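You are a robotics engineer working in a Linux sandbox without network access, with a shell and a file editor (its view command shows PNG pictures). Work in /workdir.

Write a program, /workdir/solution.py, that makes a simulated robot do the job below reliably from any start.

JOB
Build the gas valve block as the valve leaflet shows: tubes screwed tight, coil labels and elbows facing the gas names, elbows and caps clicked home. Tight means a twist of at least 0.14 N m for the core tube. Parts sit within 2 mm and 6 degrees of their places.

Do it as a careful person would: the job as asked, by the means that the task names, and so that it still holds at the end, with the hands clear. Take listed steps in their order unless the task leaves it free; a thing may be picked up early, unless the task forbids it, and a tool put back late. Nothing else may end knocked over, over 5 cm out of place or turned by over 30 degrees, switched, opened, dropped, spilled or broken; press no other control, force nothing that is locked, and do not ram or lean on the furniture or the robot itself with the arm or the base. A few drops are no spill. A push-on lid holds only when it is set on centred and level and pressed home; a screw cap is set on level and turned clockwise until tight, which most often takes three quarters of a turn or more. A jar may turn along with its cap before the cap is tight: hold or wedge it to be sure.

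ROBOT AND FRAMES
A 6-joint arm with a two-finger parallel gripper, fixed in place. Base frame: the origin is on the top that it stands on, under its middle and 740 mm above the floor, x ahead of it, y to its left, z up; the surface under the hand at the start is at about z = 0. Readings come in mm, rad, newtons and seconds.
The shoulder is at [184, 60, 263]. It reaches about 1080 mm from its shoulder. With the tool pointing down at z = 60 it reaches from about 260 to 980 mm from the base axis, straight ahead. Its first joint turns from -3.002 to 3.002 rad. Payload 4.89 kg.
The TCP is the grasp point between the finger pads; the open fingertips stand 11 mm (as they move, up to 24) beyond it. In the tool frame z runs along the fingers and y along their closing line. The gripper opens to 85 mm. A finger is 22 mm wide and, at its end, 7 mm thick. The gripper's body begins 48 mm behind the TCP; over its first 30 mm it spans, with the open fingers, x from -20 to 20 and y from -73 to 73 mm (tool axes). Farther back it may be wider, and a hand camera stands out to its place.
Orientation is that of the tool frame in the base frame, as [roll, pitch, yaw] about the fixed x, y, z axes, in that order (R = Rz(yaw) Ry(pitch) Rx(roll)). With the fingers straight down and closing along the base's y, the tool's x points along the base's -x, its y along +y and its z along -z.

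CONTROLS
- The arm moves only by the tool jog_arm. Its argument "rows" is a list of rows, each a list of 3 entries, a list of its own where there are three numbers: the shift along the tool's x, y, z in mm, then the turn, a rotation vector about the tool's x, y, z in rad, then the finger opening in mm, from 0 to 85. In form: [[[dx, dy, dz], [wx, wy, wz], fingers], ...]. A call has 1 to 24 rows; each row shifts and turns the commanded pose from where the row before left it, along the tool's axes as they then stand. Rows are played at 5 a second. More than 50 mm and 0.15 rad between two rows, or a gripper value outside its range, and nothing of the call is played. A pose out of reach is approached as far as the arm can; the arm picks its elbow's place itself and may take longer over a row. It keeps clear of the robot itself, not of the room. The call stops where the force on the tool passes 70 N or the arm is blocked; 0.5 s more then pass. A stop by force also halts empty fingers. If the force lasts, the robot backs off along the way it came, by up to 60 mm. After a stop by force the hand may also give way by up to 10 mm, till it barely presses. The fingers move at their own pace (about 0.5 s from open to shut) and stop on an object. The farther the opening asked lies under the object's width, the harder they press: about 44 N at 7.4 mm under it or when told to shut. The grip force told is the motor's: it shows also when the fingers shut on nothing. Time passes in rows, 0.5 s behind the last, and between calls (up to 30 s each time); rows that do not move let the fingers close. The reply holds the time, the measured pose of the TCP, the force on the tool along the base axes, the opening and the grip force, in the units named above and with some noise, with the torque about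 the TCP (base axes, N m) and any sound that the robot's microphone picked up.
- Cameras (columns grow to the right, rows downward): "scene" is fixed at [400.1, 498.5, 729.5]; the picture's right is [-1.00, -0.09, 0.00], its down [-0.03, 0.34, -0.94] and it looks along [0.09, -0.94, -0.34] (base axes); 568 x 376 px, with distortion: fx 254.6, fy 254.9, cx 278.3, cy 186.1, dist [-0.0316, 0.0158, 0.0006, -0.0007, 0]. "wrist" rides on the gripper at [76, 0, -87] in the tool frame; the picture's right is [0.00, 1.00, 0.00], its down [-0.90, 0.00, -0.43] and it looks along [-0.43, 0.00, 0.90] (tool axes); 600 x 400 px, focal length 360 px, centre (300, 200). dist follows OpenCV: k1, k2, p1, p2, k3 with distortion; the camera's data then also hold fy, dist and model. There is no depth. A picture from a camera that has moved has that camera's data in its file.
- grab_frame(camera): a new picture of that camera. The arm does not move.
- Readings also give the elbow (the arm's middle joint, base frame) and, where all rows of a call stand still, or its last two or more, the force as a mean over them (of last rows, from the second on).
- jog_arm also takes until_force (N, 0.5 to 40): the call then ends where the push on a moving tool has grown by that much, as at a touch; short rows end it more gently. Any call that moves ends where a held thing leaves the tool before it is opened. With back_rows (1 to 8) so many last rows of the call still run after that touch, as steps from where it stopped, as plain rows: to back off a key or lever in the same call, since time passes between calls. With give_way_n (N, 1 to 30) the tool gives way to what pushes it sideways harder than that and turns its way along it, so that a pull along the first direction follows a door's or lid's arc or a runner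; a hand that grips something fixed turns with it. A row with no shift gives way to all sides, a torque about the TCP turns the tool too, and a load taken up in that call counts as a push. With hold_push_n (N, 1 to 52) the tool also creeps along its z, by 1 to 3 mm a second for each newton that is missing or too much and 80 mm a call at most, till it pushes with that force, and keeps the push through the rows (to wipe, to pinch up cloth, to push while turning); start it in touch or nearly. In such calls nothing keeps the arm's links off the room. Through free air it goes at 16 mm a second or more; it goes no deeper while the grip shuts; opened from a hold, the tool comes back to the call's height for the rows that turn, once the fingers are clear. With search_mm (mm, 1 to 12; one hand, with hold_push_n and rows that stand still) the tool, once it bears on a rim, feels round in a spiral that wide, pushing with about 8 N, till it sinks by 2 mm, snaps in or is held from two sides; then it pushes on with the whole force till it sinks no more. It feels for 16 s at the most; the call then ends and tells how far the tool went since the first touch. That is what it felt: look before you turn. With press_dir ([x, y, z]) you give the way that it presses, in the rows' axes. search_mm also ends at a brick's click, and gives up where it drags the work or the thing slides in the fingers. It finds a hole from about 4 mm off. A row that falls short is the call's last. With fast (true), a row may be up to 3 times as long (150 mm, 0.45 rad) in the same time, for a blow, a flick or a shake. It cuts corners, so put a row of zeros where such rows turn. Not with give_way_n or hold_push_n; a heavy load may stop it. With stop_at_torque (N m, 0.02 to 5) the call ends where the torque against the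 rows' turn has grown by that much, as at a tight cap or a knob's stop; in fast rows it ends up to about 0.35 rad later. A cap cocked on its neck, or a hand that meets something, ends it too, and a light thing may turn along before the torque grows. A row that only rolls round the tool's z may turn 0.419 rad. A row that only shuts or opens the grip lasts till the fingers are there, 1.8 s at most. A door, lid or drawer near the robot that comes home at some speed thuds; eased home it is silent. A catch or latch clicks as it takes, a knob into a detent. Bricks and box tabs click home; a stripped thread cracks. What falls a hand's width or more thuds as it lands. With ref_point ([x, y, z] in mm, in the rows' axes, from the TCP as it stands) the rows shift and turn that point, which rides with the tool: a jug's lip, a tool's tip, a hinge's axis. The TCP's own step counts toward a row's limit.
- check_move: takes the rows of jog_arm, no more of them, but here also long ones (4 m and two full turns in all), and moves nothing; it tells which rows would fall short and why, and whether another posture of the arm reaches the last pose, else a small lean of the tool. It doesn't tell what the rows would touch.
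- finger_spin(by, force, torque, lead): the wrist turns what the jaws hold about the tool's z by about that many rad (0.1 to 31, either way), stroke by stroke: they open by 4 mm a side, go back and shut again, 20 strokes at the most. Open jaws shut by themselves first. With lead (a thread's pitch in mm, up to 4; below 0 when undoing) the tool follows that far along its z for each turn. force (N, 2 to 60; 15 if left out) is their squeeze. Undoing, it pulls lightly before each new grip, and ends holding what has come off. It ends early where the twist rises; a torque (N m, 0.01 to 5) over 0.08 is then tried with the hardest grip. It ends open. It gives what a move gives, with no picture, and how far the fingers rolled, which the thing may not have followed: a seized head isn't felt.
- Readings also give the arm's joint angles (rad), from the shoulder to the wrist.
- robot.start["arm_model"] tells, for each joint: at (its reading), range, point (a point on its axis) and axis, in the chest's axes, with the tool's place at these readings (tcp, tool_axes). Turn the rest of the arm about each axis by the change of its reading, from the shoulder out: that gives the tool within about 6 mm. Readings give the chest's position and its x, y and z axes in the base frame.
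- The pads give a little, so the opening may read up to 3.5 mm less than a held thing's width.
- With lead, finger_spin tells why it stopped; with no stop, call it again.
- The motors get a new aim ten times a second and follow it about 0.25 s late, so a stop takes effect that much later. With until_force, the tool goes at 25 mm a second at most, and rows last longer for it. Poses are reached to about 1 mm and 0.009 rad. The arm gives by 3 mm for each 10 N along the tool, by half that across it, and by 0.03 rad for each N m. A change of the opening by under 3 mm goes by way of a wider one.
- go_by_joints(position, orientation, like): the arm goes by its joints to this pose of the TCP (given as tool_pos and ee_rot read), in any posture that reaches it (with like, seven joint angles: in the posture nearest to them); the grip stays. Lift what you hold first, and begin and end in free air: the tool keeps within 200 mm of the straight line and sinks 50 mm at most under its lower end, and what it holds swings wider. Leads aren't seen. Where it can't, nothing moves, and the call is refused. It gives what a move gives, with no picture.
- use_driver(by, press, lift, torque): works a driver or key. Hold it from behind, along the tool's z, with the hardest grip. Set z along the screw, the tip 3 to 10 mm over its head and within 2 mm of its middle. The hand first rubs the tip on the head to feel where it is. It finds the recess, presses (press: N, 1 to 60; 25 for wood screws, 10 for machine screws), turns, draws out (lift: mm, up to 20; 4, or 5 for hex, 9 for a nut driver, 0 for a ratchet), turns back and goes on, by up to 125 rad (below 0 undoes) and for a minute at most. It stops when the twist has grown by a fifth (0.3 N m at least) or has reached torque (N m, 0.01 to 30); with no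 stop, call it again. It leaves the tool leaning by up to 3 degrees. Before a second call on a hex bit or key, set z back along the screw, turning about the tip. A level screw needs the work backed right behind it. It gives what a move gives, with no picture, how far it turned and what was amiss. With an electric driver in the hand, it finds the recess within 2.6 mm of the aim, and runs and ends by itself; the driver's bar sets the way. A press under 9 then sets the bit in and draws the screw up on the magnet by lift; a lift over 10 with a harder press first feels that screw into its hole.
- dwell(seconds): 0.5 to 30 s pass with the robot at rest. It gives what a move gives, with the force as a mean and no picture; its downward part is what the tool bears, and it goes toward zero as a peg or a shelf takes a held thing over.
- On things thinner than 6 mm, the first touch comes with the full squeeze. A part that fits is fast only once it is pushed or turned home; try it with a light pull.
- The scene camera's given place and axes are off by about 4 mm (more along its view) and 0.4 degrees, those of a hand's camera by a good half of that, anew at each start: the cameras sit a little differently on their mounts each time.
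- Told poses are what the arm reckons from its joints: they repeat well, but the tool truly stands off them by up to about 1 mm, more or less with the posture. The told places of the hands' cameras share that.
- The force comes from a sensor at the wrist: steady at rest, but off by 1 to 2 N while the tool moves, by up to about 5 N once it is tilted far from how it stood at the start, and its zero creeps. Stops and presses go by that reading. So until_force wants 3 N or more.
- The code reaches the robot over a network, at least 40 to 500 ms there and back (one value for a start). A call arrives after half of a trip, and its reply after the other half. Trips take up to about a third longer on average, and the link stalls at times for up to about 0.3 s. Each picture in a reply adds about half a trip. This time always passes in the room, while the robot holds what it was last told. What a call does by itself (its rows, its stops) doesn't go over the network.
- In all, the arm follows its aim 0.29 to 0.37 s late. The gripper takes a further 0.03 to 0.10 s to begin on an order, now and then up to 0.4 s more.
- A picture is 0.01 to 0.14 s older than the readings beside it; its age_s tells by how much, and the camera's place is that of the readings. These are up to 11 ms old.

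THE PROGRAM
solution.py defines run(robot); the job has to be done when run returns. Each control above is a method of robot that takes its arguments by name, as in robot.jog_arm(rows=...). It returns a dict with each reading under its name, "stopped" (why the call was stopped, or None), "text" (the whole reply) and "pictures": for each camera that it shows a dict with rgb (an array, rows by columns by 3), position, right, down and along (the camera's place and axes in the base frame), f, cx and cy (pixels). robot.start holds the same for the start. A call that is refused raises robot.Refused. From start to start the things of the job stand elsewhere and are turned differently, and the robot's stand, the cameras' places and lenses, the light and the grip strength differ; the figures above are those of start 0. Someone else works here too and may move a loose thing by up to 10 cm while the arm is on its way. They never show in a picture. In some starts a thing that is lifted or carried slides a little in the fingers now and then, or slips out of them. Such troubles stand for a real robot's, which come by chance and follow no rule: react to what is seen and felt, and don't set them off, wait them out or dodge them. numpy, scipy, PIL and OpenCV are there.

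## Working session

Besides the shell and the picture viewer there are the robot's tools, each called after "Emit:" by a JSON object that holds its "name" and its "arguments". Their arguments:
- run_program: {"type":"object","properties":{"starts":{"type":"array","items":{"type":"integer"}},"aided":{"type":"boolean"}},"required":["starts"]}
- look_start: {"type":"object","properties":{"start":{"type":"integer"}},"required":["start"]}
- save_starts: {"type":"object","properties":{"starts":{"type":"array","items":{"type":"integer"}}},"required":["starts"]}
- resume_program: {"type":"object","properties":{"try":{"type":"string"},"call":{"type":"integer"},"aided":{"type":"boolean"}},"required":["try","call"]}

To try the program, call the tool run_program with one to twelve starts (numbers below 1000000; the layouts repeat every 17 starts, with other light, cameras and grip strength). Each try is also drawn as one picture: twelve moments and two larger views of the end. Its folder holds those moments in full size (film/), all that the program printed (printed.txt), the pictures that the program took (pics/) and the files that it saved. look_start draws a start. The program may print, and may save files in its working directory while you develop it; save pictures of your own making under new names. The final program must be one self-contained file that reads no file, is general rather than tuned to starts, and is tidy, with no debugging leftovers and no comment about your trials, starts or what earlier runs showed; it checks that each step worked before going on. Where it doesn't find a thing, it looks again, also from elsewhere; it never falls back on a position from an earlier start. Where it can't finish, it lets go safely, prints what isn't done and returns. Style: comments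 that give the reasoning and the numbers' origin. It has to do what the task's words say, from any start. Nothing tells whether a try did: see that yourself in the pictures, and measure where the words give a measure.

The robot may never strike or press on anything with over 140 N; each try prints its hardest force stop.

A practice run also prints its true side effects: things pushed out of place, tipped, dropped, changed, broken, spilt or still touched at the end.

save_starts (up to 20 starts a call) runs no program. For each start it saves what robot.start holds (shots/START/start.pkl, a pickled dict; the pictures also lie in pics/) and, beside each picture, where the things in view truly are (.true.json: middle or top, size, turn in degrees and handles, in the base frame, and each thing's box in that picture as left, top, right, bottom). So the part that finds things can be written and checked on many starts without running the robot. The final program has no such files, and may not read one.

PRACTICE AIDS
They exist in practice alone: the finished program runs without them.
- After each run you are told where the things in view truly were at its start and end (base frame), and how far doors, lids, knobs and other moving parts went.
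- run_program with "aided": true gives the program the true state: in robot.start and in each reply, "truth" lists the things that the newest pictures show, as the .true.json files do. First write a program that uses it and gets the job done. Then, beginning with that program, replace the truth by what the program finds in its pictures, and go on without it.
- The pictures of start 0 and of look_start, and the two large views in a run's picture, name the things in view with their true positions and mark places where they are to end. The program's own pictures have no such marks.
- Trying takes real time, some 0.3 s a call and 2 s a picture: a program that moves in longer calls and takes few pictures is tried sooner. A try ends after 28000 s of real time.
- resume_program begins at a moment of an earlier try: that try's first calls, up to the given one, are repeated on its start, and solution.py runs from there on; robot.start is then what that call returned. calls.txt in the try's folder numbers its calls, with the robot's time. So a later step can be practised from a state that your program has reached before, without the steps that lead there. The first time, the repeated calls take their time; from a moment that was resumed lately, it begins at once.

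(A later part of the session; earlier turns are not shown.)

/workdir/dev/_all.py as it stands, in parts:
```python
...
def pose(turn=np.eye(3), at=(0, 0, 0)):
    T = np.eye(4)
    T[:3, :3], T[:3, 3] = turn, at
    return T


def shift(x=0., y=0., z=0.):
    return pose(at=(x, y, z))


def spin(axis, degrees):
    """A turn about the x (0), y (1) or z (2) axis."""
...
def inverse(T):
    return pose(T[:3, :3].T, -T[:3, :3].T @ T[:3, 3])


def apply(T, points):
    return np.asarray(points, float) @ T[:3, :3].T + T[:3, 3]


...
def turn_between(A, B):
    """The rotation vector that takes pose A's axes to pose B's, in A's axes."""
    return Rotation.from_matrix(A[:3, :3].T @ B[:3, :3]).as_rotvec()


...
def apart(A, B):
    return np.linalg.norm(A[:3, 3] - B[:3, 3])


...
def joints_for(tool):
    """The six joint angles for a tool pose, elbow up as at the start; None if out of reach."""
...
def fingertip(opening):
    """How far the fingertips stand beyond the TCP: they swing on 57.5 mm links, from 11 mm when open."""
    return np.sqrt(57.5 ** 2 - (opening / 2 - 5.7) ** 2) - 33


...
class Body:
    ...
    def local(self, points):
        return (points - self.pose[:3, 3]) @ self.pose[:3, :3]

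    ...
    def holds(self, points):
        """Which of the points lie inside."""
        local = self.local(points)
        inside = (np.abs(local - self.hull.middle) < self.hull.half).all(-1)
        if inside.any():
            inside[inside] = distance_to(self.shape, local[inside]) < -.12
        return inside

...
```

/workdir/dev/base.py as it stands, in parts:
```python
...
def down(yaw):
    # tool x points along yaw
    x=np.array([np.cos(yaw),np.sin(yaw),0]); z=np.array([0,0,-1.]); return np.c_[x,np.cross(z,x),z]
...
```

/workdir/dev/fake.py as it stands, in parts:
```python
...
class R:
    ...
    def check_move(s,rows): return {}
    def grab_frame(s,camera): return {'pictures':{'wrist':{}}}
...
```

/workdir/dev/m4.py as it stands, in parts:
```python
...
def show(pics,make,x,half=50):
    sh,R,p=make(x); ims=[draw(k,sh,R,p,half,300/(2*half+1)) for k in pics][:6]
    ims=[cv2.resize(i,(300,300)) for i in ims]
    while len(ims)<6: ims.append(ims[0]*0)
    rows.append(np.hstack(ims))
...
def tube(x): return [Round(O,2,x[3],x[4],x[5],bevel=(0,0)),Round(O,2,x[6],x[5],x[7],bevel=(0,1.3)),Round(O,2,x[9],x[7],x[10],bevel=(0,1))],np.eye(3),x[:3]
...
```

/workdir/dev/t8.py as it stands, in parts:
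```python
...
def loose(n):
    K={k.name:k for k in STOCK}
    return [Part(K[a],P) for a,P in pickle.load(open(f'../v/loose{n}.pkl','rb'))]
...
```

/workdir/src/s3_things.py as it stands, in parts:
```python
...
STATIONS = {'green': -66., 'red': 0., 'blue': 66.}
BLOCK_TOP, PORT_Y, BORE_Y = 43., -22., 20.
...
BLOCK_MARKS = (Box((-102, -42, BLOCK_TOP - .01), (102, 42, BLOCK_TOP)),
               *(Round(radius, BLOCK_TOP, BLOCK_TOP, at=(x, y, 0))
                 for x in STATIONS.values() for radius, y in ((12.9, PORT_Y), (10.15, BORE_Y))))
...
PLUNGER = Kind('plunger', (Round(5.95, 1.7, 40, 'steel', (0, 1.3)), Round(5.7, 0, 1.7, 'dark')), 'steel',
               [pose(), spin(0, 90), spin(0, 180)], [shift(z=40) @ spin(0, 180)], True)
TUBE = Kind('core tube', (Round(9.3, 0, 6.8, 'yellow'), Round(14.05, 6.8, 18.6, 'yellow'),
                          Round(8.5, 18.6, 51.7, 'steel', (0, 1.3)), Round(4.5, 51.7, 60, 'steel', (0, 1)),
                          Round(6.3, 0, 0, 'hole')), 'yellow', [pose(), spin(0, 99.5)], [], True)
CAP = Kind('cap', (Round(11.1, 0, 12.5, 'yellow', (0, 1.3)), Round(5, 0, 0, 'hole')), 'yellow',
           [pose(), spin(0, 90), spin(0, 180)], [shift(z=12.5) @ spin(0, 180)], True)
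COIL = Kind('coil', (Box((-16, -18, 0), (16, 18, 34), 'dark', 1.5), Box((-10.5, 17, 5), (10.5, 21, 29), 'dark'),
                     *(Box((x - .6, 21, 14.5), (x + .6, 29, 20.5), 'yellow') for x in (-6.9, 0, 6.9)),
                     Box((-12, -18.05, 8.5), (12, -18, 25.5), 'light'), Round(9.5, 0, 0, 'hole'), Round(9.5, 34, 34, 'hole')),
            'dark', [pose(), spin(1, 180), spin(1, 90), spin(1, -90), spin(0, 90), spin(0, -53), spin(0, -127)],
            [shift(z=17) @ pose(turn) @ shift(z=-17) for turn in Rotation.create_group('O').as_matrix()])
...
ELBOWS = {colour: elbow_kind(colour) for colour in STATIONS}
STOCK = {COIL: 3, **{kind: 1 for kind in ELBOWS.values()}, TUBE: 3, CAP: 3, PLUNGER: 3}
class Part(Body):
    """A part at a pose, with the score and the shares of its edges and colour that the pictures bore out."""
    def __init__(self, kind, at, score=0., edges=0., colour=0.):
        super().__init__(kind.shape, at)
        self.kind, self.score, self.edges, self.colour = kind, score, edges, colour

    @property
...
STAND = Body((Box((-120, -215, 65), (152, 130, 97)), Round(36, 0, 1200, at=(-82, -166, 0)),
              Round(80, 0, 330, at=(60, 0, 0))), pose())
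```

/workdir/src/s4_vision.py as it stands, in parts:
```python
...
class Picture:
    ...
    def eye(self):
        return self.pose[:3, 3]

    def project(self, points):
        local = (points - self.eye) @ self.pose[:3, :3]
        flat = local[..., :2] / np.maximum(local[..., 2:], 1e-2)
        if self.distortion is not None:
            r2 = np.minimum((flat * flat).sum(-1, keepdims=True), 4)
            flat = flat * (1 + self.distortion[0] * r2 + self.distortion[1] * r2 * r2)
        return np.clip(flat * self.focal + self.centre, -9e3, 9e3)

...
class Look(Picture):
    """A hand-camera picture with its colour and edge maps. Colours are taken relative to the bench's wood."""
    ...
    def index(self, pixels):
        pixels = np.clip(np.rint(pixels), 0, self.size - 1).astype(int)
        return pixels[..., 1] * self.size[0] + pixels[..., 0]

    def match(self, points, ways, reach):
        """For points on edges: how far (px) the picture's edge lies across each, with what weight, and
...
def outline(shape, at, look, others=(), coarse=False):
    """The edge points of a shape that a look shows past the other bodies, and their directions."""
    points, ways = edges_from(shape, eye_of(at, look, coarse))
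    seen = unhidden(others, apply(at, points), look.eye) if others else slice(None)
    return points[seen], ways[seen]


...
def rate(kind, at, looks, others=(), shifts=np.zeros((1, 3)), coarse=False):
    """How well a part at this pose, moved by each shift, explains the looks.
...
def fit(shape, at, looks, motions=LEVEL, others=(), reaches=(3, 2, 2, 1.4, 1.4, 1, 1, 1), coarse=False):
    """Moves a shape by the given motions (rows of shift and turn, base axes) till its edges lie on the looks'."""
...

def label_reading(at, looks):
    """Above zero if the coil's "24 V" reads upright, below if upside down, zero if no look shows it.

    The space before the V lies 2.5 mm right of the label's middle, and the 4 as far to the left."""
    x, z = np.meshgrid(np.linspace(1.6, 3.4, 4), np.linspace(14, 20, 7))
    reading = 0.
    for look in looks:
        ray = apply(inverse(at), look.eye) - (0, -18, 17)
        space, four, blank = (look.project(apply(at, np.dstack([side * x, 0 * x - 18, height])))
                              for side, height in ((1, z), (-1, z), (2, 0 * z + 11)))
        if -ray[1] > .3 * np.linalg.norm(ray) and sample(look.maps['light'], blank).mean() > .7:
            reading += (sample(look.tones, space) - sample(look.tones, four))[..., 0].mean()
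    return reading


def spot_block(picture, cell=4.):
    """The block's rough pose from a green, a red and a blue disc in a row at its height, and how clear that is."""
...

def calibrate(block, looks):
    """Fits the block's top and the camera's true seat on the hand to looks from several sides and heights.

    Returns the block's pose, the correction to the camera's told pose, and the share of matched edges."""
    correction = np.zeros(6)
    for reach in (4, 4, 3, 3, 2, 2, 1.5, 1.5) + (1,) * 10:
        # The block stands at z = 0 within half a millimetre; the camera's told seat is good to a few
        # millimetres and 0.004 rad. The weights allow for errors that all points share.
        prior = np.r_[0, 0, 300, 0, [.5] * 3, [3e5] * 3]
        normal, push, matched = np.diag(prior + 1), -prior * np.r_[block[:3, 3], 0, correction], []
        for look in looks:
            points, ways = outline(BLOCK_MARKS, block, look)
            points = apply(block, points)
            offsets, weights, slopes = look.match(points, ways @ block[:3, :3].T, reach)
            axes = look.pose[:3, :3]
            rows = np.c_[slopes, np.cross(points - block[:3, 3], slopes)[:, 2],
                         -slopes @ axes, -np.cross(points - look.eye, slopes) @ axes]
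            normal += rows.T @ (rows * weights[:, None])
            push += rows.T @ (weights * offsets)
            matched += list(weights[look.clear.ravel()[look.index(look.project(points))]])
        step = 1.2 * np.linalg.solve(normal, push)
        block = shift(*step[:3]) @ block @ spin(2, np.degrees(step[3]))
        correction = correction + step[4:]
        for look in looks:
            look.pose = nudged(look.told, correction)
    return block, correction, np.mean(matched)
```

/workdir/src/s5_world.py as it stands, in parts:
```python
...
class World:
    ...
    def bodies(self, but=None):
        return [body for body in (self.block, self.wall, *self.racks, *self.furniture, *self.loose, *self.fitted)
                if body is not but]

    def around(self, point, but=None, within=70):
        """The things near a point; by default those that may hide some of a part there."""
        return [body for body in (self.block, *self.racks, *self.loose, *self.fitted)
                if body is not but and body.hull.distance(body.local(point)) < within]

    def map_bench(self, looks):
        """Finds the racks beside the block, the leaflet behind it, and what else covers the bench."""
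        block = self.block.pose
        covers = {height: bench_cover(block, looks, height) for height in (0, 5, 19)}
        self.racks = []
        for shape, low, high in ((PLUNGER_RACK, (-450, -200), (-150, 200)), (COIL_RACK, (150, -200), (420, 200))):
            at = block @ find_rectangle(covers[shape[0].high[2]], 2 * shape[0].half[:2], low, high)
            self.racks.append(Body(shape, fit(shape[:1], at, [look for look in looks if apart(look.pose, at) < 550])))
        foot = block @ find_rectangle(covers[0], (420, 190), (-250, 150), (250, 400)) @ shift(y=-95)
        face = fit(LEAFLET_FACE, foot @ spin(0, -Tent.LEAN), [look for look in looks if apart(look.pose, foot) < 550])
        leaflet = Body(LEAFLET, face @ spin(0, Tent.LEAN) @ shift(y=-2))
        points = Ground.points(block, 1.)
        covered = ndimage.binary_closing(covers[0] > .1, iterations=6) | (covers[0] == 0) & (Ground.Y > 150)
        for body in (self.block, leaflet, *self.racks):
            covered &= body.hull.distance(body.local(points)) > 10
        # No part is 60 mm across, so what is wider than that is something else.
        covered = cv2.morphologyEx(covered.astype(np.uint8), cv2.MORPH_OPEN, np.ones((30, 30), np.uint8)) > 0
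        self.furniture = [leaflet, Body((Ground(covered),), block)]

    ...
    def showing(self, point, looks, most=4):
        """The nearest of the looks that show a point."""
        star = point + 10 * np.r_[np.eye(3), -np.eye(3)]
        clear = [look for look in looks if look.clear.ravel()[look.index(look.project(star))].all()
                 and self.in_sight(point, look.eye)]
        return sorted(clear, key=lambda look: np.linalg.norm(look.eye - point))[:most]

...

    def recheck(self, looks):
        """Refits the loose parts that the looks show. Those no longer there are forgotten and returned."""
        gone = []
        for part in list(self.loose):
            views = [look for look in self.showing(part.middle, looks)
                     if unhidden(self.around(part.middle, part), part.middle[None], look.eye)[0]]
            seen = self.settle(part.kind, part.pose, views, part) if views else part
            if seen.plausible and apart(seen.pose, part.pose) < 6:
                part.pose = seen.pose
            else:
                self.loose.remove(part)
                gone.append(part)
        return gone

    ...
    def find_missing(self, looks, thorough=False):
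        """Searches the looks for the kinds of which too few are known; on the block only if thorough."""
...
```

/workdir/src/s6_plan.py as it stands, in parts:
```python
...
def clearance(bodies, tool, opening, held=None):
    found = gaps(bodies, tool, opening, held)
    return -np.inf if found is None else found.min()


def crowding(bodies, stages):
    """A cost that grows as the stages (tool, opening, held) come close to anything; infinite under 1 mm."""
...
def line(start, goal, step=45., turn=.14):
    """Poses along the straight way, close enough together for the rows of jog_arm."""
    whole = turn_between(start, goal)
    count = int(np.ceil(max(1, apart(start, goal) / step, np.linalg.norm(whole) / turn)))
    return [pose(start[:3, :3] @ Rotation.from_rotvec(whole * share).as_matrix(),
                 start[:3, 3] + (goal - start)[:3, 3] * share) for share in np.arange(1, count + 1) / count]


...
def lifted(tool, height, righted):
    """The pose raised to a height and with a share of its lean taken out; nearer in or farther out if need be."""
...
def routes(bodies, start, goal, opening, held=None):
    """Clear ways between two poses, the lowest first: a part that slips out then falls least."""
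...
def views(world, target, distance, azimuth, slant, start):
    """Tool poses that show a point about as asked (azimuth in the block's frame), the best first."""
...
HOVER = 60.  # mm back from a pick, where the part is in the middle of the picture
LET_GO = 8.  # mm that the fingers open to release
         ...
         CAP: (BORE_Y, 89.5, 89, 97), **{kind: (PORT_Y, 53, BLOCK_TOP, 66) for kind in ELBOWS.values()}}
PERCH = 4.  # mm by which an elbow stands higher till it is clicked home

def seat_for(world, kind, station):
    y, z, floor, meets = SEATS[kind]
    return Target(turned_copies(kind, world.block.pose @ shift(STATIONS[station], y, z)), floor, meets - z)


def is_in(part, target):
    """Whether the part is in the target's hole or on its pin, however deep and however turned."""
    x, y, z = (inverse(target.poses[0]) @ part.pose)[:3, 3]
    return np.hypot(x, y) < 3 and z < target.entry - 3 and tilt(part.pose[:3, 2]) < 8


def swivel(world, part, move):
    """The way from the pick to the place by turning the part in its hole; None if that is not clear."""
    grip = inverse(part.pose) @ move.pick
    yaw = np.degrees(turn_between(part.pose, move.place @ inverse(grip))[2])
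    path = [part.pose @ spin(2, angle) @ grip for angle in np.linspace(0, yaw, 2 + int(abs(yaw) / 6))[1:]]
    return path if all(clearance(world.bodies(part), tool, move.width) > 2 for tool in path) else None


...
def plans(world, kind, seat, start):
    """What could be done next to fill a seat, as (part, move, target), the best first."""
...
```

```bash
cd /workdir && export OMP_NUM_THREADS=1 && cat > src/s7_arm.py <<'E'
# ---------------------------------------------------------------------------------------------
# Moving the arm
# ---------------------------------------------------------------------------------------------

class Mishap(Exception):
    """A step did not go as planned."""


MOST_ROWS = 24
TOUCH = 6.  # N: clear of the force reading's error while moving, and too little to shift a part in the fingers


class Arm:
    def __init__(self, robot):
        self.robot, self.reading = robot, robot.start
        self.aim, self.opening = self.tool, 85.
        self.held, self.held_width, self.clicked = None, 0., False

    @property
    def tool(self):
        return pose(Rotation.from_euler('xyz', self.reading['ee_rot']).as_matrix(), self.reading['tool_pos'])

    @property
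    def width(self):
        return max(0., self.reading['width'])

    def rows(self, poses):
        return [[apply(inverse(a), b[:3, 3]).tolist(), turn_between(a, b).tolist(), float(self.opening)]
                for a, b in zip([self.aim, *poses], poses)]

    def call(self, control, **arguments):
        """Runs one of the robot's controls and returns why it stopped, if it did."""
        try:
            self.reading = control(**arguments)
        except self.robot.Refused as refusal:
            raise Mishap(f'a move was refused: {refusal}')
        self.aim, heard = self.tool, str(self.reading.get('heard'))
        if 'snap' in heard or 'pop' in heard:
            self.clicked = heard.rfind('snap') > heard.rfind('pop')
        if self.held and (self.width < self.held_width - 5 or 'left the tool' in str(self.reading['stopped'])):
            self.held = None
            raise Mishap('the part slipped out')
        return self.reading['stopped']

    def follow(self, poses, **options):
        """Plays the poses as rows and returns why it stopped, if it did."""
        for first in range(0, len(poses), MOST_ROWS):
            some = poses[first:first + MOST_ROWS]
            stopped = self.call(self.robot.jog_arm, rows=self.rows(some), **options)
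            if stopped:
                return stopped
            self.aim = some[-1]
        return None

    def move(self, poses, **options):
        stopped = self.follow(poses, **options)
        if stopped:
            raise Mishap(f'a move was stopped: {stopped}')

    def slide(self, goal, step=20., force=TOUCH):
        """Goes straight to a pose, or till it touches something, and returns how far short it ends."""
        self.follow(line(self.aim, goal, step, .05), until_force=force)
        return apart(self.tool, goal)

    def settle_at(self, goal):
        """Ends a move in free air. Stops leave the commanded pose a little off the one kept here, so the
        last step is reckoned from the measured pose."""
        self.aim = self.tool
        self.move(line(self.aim, goal, 20.) + [goal] * 2)

    def fingers(self, opening):
        self.opening = opening
        self.move([self.aim] * 2)

    def can_follow(self, poses):
        some = poses[::-int(np.ceil(len(poses) / MOST_ROWS))][::-1]
        try:
            return 'would fall short' not in self.robot.check_move(rows=self.rows(some))
        except self.robot.Refused:
            return False

    def travel(self, bodies, goal, opening=None):
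        """Goes round the bodies to a pose, with the narrower of the old and the new opening on the way."""
        width = self.width if self.held else min(self.opening, opening)
        for path in itertools.islice(routes(bodies, self.aim, goal, width, self.held), 8):
            if self.can_follow(path):
                self.opening = 0. if self.held else width
                self.move(path)
                self.opening = 0. if self.held else opening
                self.settle_at(goal)
                return True
        return False

    def feel(self):
        """Feels round for the hole, pressing straight down."""
        self.follow([self.aim] * 3, hold_push_n=10, search_mm=3, press_dir=(-self.tool[2, :3]).tolist())
        self.aim = self.tool

    def press(self, force):
        """Presses down till it clicks or bears this force; the arm gives by up to 0.3 mm a newton."""
        self.slide(shift(z=-4 - .3 * force) @ self.aim, 1.5, force)

    def back_off(self, distance=HOVER):
        self.slide(self.aim @ shift(z=-distance), force=15)
E
cat > src/s8_job.py <<'E'
# ---------------------------------------------------------------------------------------------
# The job
# ---------------------------------------------------------------------------------------------

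# The leaflet's steps, each as (kind, station).
STAGES = [[(kind or ELBOWS[station], station) for station in STATIONS] for kind in (PLUNGER, TUBE, None, COIL, CAP)]
COVERED_BY = {PLUNGER: TUBE, TUBE: COIL}
CLICKS = (CAP, *ELBOWS.values())
# From 370 mm a picture spans 600 x 400 mm, so these points (block's frame) show each place about twice or more.
SURVEY = [(x, 110) for x in range(-450, 451, 180)] + [(x, -160) for x in range(450, -451, -180)]
IN_A_HOLE = np.eye(6)[[2, 5]]  # the motions left to a part in its hole: height and yaw
TWIST = .22  # N m: well over the 0.14 asked, for the wrist's reading is noisy
TRIES = 12


class Job:
    def __init__(self, robot):
        self.robot, self.arm, self.world = robot, Arm(robot), None
        self.wood, self.correction = None, np.zeros(6)
        self.done = {}

    # --- looking ---

    def frame(self, camera='wrist'):
        return self.robot.grab_frame(camera=camera)['pictures'][camera]

    def look(self):
        return Look(self.frame(), self.arm.tool, self.arm.width, self.wood, self.correction)

    def travel(self, goal, opening=None, but=None):
        if not self.arm.travel(self.world.bodies(but), goal, opening):
            raise Mishap('there is no clear way')

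    def view(self, point, distance, azimuth, slant):
        """A list with a look at a point of the block's frame; empty if the camera cannot get there."""
        options = views(self.world, apply(self.world.block.pose, point), distance, azimuth, slant, self.arm.aim)
        for tool in itertools.islice(options, 5):
            if self.arm.travel(self.world.bodies(), tool, 85.):
                return [self.look()]
        return []

    def find_block(self):
        """Spots the block from afar and measures it from five sides, which also calibrates the hand camera."""
        start = self.arm.aim
        # 360 mm is well over the leaflets. If the arm hides the block, it draws in and swings aside.
        drawn_in = lifted(shift(*-.25 * start[:2, 3]) @ start, 450, 0)
        for lookout in (lifted(start, 360, 0), drawn_in, spin(2, 30) @ drawn_in, spin(2, -30) @ drawn_in):
            self.arm.move(line(self.arm.aim, lookout) + [lookout] * 2)
            for camera in ('scene', 'wrist'):
                clarity, block = spot_block(Picture(self.frame(camera)))
                if clarity < .1:
                    continue
                self.world = World(block)
                looks = sum((self.view((0, 0, BLOCK_TOP), 240, azimuth, 25) for azimuth in (-90, 0, -45, -135, 180)), [])
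                if len(looks) < 3:
                    continue
                block, correction, matched = calibrate(max(map(spot_block, looks[:2]), key=lambda spot: spot[0])[1], looks)
                if matched > .75:
                    self.world, self.correction = World(block), correction
                    self.wood = np.median([look.wood for look in looks], 0)
                    return looks
        raise Mishap('the valve block was not found')

    def survey(self):
        return sum((self.view((x, y, 0), 370, -90, 0) for x, y in SURVEY), [])

    def get_to_know(self):
        looks = self.find_block()
        overview = self.survey()
        block, self.correction, _ = calibrate(self.world.block.pose, looks + overview)
        self.world.move_block(block)
        self.world.map_bench(overview)
        self.hunt([lambda: overview, lambda: self.blind_spots(overview)])

    def blind_spots(self, looks):
        """These looks, and more of the places that fewer than two of them show, such as under the robot's plate."""
        looks, block = list(looks), self.world.block
        foot = block.local(np.zeros(3))
        for x, y in itertools.product(range(-480, 481, 60), range(-300, 241, 60)):
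            point = apply(block.pose, (x, y, 20))
            if (len(self.world.showing(point, looks)) < 2
                    and not any(body.holds(point[None])[0] for body in (STAND, *self.world.furniture))):
                looks += self.view((x, y, 20), 300, np.degrees(np.arctan2(y - foot[1], x - foot[0])), 40)
        return looks

    def hunt(self, rounds):
        """Takes round after round of looks till all parts are accounted for."""
        for taking in rounds:
            looks = taking()
            self.world.recheck(looks, self.world.loose)
            for thorough in (False, True):
                self.world.find_missing(looks, thorough)
            if not any(map(self.world.lacking, STOCK)):
                break

    def look_again(self, near, everywhere):
        x, y, _ = self.world.block.local(near)
        rounds = [lambda: sum((self.view((x, y, 10), 300, azimuth, 25) for azimuth in (-90, -10, -170)), [])]
        self.hunt(rounds + [self.survey, lambda: self.blind_spots([])] * everywhere)

    def sight_block(self, look, held=()):
        """Refits the block from close by, which takes out the arm's error in this posture."""
        world = self.world
        others = [*world.around(world.block.pose[:3, 3]), *held][1:]
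        at = fit(BLOCK_MARKS, world.block.pose, [look], np.eye(6)[:2], others)
        if matched(BLOCK_MARKS, at, look, others) < .55:
            raise Mishap('the block is not where it was')
        world.move_block(at)

    def sight_held(self, look):
        """Refits the part in the fingers and returns it in the base frame."""
        arm, kind = self.arm, self.arm.held.kind
        tool = arm.tool
        x, y, z = np.c_[tool[:3, :3].T, np.zeros((3, 3))]
        motions = np.array([x, y, np.roll(y, 3)])
        at = fit(kind.shape, tool @ arm.held.pose, [look], motions, reaches=(5, 4, 3, 3, 2, 2, 1.5, 1.5))
        seen = Part(kind, at, *np.ravel(rate(kind, at, [look])))
        if seen.plausible:
            arm.held = Part(kind, inverse(tool) @ at)
        return Part(kind, tool @ arm.held.pose)

    def sight_seated(self, part, looks):
        """Refits a part that stands in its hole; False if it is not seen there."""
        others = self.world.around(part.middle, part)
        at = fit(part.shape, part.pose, looks, IN_A_HOLE, others, (5, 4, 3, 3, 2, 2, 1.5, 1.5))
        seen = Part(part.kind, at, *np.ravel(rate(part.kind, at, looks, others)))
        if seen.plausible:
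            part.pose = at
        return seen.plausible

    # --- handling ---

    def pick(self, part, move):
        """Grips the part and returns the tool's pose there."""
        arm, world = self.arm, self.world
        grip, planned = inverse(part.pose) @ move.pick, part.pose
        self.travel(move.pick @ shift(z=-HOVER), move.opening)
        nearby = [other for other in world.loose if apart(other.pose, part.pose) < 90]
        if world.recheck([self.look()], nearby) or apart(planned, part.pose) > 5:
            raise Mishap('a part is not where it was')
        tool = part.pose @ grip
        arm.settle_at(tool @ shift(z=-HOVER))
        if arm.slide(tool) > 2.5:
            raise Mishap('the fingers met something')
        arm.fingers(0.)
        # The pads give by up to 3.5 mm; a part pinched askew reads wider.
        if not -3.5 < arm.width - move.width < 4:
            arm.fingers(move.opening)
            raise Mishap('the part is not between the fingers')
        squared = shift(y=-(inverse(arm.tool) @ part.pose @ grip)[1, 3]) @ inverse(arm.tool) @ part.pose
        arm.held, arm.held_width, arm.clicked = Part(part.kind, squared), arm.width, part.clicked
        world.loose.remove(part)
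        return tool

    def insert(self, at, target):
        """Takes the held part to a pose in the block, given in the block's frame."""
        arm, world = self.arm, self.world

        def goal(up):
            return shift(z=up) @ world.block.pose @ at @ inverse(arm.held.pose)

        self.travel(goal(target.entry + 15))
        for _ in range(3):
            look = self.look()
            self.sight_block(look, [self.sight_held(look)])
            arm.move(line(arm.aim, goal(target.entry + 5), 10., .05))
            arm.settle_at(goal(target.entry + 5))
            arm.slide(goal(0), 2.5)
            if (arm.tool - goal(0))[2, 3] > 2.5:
                arm.feel()
            if (arm.tool - goal(0))[2, 3] < max(3, target.entry / 3):
                return
            arm.move(line(arm.aim, shift(z=(goal(target.entry + 15) - arm.aim)[2, 3]) @ arm.aim, 10.))
            arm.settle_at(goal(target.entry + 15))
        raise Mishap('the part does not go in')

    def set_down(self, way):
        """Sets the held part down along these poses."""
        self.travel(way[0])
        for tool in way[1:]:
            self.arm.slide(tool, 4.)

    def let_go(self):
        """Opens, backs off and returns the part as it should now stand."""
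        arm = self.arm
        part = Part(arm.held.kind, arm.tool @ arm.held.pose)
        part.clicked, arm.held = arm.clicked, None
        self.world.loose.append(part)
        arm.fingers(arm.width + LET_GO)
        arm.back_off()
        return part

    def carry(self, part, move, target, home):
        """Takes a part to the target, which is its seat if home, and checks that it stands there."""
        arm, world = self.arm, self.world
        at = move.place @ inverse(move.pick) @ part.pose
        in_block, turning = inverse(world.block.pose) @ at, home and is_in(part, target) and swivel(world, part, move)
        planned = move.pick
        tool = self.pick(part, move)
        way = [step @ tool for step in move.way_out]
        try:
            if turning:
                arm.move([shift(*(tool - planned)[:3, 3]) @ turned for turned in turning])
                arm.slide(shift(z=(at - arm.aim @ arm.held.pose)[2, 3]) @ arm.aim, 2.5)
            else:
                arm.move(sum((line(a, b, 10.) for a, b in zip([arm.aim, *way], way)), []))
                if target.entry:
                    self.insert(in_block, target)
                else:
                    self.set_down([shift(z=up) @ at @ inverse(arm.held.pose) for up in (25, 0)])
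            if home and part.kind in CLICKS and not arm.clicked:
                arm.press(18)
        except Mishap:
            if arm.held:
                self.set_down(way[::-1] + [tool])
                self.let_go()
            raise
        part = self.let_go()
        arm.fingers(60.) if clearance(world.bodies(), arm.aim, 60) > 5 else None
        look = self.look()
        if target.entry:
            part.pose = world.block.pose @ in_block
        if not self.sight_seated(part, [look]) if target.entry else world.recheck([look], [part]):
            raise Mishap('the part does not stand where it was put')

    def over(self, part, height, opening):
        """Goes over a part in the block with the fingers straight down; returns the pose that has the
        fingertips at a height in the part's frame."""
        poses = [shift(*part.pose[:3, 3]) @ spin(2, yaw) @ shift(z=height + fingertip(opening)) @ spin(0, 180)
                 for yaw in range(0, 360, 15)]
        costs = [crowding(self.world.bodies(part), [(tool, opening), (shift(z=HOVER) @ tool, opening)]) for tool in poses]
        costs = [cost + .2 * abs(joints_for(tool)[5]) if cost < np.inf else cost for cost, tool in zip(costs, poses)]
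        if min(costs) == np.inf:
            raise Mishap('the part cannot be reached from above')
        tool = poses[np.argmin(costs)]
        self.travel(shift(z=HOVER) @ tool, opening)
        before = self.world.block.pose
        self.sight_block(self.look())
        moved = self.world.block.pose @ inverse(before)
        part.pose, tool = moved @ part.pose, moved @ tool
        self.arm.settle_at(shift(z=HOVER) @ tool)
        return tool

    def screw_tight(self, tube, seat):
        """Turns the tube by its nut. The thread has a pitch of 1.5 mm and takes about 23 rad of the fingers' roll."""
        arm = self.arm
        tube.pose = seat.poses[0] @ shift(z=min(0, (tube.pose - seat.poses[0])[2, 3]))
        if arm.slide(self.over(tube, 10.5, 38)) > 2.5:
            raise Mishap('the fingers met something')
        for _ in range(6):
            stopped = arm.call(self.robot.finger_spin, by=12, lead=1.5, torque=TWIST, force=20)
            if stopped:
                break
        arm.opening = 38.
        arm.back_off()
        if 'twist' not in str(stopped):
            raise Mishap('the tube does not get tight')
        tube.pose = shift(z=-3) @ shift(z=(seat.poses[0] - tube.pose)[2, 3]) @ tube.pose

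    def click_home(self, part):
        """Presses on the part's top with the shut fingertips."""
        arm = self.arm
        top = self.over(part, part.hull.high[2], 0)
        arm.slide(shift(z=4) @ top)
        arm.clicked = False
        arm.press(30)
        arm.back_off()
        if not arm.clicked:
            raise Mishap('the part does not click')
        part.clicked = True

    # --- the steps ---

    def fill(self, kind, station):
        """Fits a part of this kind at the station, trying other ways as things go wrong."""
        world, failures = self.world, 0
        for _ in range(TRIES):
            seat = seat_for(world, kind, station)
            part = next((part for part in world.loose if part.kind is kind and sits_right(part, seat)), None)
            try:
                if part is None:
                    if not any(part.kind is kind for part in world.loose):
                        self.look_again(self.arm.aim[:3, 3], True)
                    options = list(itertools.islice(plans(world, kind, seat, self.arm.aim), 1 + failures // 2))
                    if not options:
                        raise Mishap('no such part is in reach')
                    part, move, target = options[-1]
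                    self.carry(part, move, target, target is seat)
                    continue
                if kind is TUBE:
                    self.screw_tight(part, seat)
                elif kind in CLICKS and not part.clicked:
                    self.click_home(part)
                world.loose.remove(part)
                world.fitted.append(part)
                self.done[kind, station] = part
                return
            except Mishap as mishap:
                print(f'{kind.name}, {station} station: {mishap}')
                failures += 1
                self.recover()
        raise Mishap(f'the {kind.name} of the {station} station could not be fitted')

    def come_free(self):
        """Sets down what the hand may still hold, and draws it back."""
        arm = self.arm
        if arm.held:
            arm.slide(shift(z=-arm.aim[2, 3]) @ arm.aim, 4.)
            self.let_go()
        elif clearance(self.world.bodies(), arm.aim, arm.width) < 10:
            arm.back_off()

    def recover(self):
        near = self.arm.aim[:3, 3]
        self.come_free()
        self.look_again(near, False)

    def inspect(self):
        """Looks at the fitted parts from the front. Those that are amiss count as not done."""
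        looks = sum((self.view((0, 0, 60), 240, azimuth, 40) for azimuth in (-110, -70)), [])
        for (kind, station), part in list(self.done.items()):
            if (COVERED_BY.get(kind), station) in self.done or not looks:
                continue
            seen = self.sight_seated(part, looks)
            if not (seen and sits_right(part, seat_for(self.world, kind, station))):
                print(f'{kind.name}, {station} station: amiss')

    def build(self):
        self.get_to_know()
        for count in range(len(STAGES)):
            for kind, station in STAGES[count]:
                self.fill(kind, station)
            self.inspect()


def run(robot):
    job = Job(robot)
    try:
        job.build()
    except Mishap as mishap:
        print(f'Stopped: {mishap}.')
    left = [f'{kind.name} ({station})' for stage in STAGES for kind, station in stage if (kind, station) not in job.done]
    print('Not done: ' + ', '.join(left) if left else 'The valve block is built.')
E
python - <<'E'
s=open('src/s3_things.py').read()
s=s.replace("self.kind, self.score, self.edges, self.colour = kind, score, edges, colour","self.kind, self.score, self.edges, self.colour = kind, score, edges, colour\n        self.clicked = False")
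open('src/s3_things.py','w').write(s)
s=open('src/s4_vision.py').read()
s=s.replace('''def label_reading''','''def matched(shape, at, look, others=()):
    """The share of a shape's edges in view that lie on edges of the look."""
    points, ways = outline(shape, at, look, others)
    points = apply(at, points)
    weights = look.match(points, ways @ at[:3, :3].T, 1.5)[1]
    return weights.sum() / (look.clear.ravel()[look.index(look.project(points))].sum() + 1)


def label_reading''')
old=s[s.index("def calibrate"):]
new=old.replace("normal, push, matched = np.diag(prior + 1), -prior * np.r_[block[:3, 3], 0, correction], []","normal, push = np.diag(prior + 1), -prior * np.r_[block[:3, 3], 0, correction]").replace("            matched += list(weights[look.clear.ravel()[look.index(look.project(points))]])\n","").replace("np.mean(matched)","np.mean([matched(BLOCK_MARKS, block, look) for look in looks])")
new=new.replace("    correction = np.zeros(6)\n","    correction = np.zeros(6)\n")
s=s.replace(old,new)
open('src/s4_vision.py','w').write(s)
s=open('src/s5_world.py').read()
s=s.replace('''    def recheck(self, looks):
        """Refits the loose parts that the looks show. Those no longer there are forgotten and returned."""
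        gone = []
        for part in list(self.loose):''','''    def recheck(self, looks, parts):
        """Refits those of these loose parts that the looks show. Any no longer there are forgotten and returned."""
        gone = []
        for part in list(parts):''')
s=s.replace('''    def map_bench(self''','''    def move_block(self, at):
        for part in self.fitted:
            part.pose = at @ inverse(self.block.pose) @ part.pose
        self.block.pose = at

    def map_bench(self''')
open('src/s5_world.py','w').write(s)
s=open('src/s6_plan.py').read()
s=s.replace("PERCH = 4.  # mm by which an elbow stands higher till it is clicked home","PERCH = 3.  # mm above its seat at which an elbow is let go if it is not to click yet")
s=s.replace('''def swivel(''','''def sits_right(part, seat):
    """Whether the part needs no more than to be screwed or clicked home; 4 degrees leave 2 for the error of sight."""
    return (is_in(part, seat) and (part.pose - seat.poses[0])[2, 3] < 4
            and (part.kind.is_round or np.linalg.norm(turn_between(part.pose, seat.poses[0])) < np.radians(4)))


def swivel(''')
s=s.replace("path = [part.pose @ spin(2, angle) @ grip for angle in np.linspace(0, yaw, 2 + int(abs(yaw) / 6))[1:]]","path = [part.pose @ shift(z=2) @ spin(2, angle) @ grip for angle in np.linspace(0, yaw, 2 + int(abs(yaw) / 6))]")
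s=s.replace('"""The way from the pick to the place by turning the part in its hole; None if that is not clear."""','"""The way from the pick to the place by easing the part and turning it in its hole; None if that is not clear."""')
open('src/s6_plan.py','w').write(s)
E
grep -n "def calibrate" -A32 src/s4_vision.py
```

```text
273:def calibrate(block, looks):
274-    """Fits the block's top and the camera's true seat on the hand to looks from several sides and heights.
275-
276-    Returns the block's pose, the correction to the camera's told pose, and the share of matched edges."""
277-    correction = np.zeros(6)
278-    for reach in (4, 4, 3, 3, 2, 2, 1.5, 1.5) + (1,) * 10:
279-        # The block stands at z = 0 within half a millimetre; the camera's told seat is good to a few
280-        # millimetres and 0.004 rad. The weights allow for errors that all points share.
281-        prior = np.r_[0, 0, 300, 0, [.5] * 3, [3e5] * 3]
282-        normal, push = np.diag(prior + 1), -prior * np.r_[block[:3, 3], 0, correction]
283-        for look in looks:
284-            points, ways = outline(BLOCK_MARKS, block, look)
285-            points = apply(block, points)
286-            offsets, weights, slopes = look.match(points, ways @ block[:3, :3].T, reach)
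287-            axes = look.pose[:3, :3]
288-            rows = np.c_[slopes, np.cross(points - block[:3, 3], slopes)[:, 2],
289-                         -slopes @ axes, -np.cross(points - look.eye, slopes) @ axes]
290-            normal += rows.T @ (rows * weights[:, None])
291-            push += rows.T @ (weights * offsets)
292-        step = 1.2 * np.linalg.solve(normal, push)
293-        block = shift(*step[:3]) @ block @ spin(2, np.degrees(step[3]))
294-        correction = correction + step[4:]
295-        for look in looks:
296-            look.pose = nudged(look.told, correction)
297-    return block, correction, np.mean([matched(BLOCK_MARKS, block, look) for look in looks])
```

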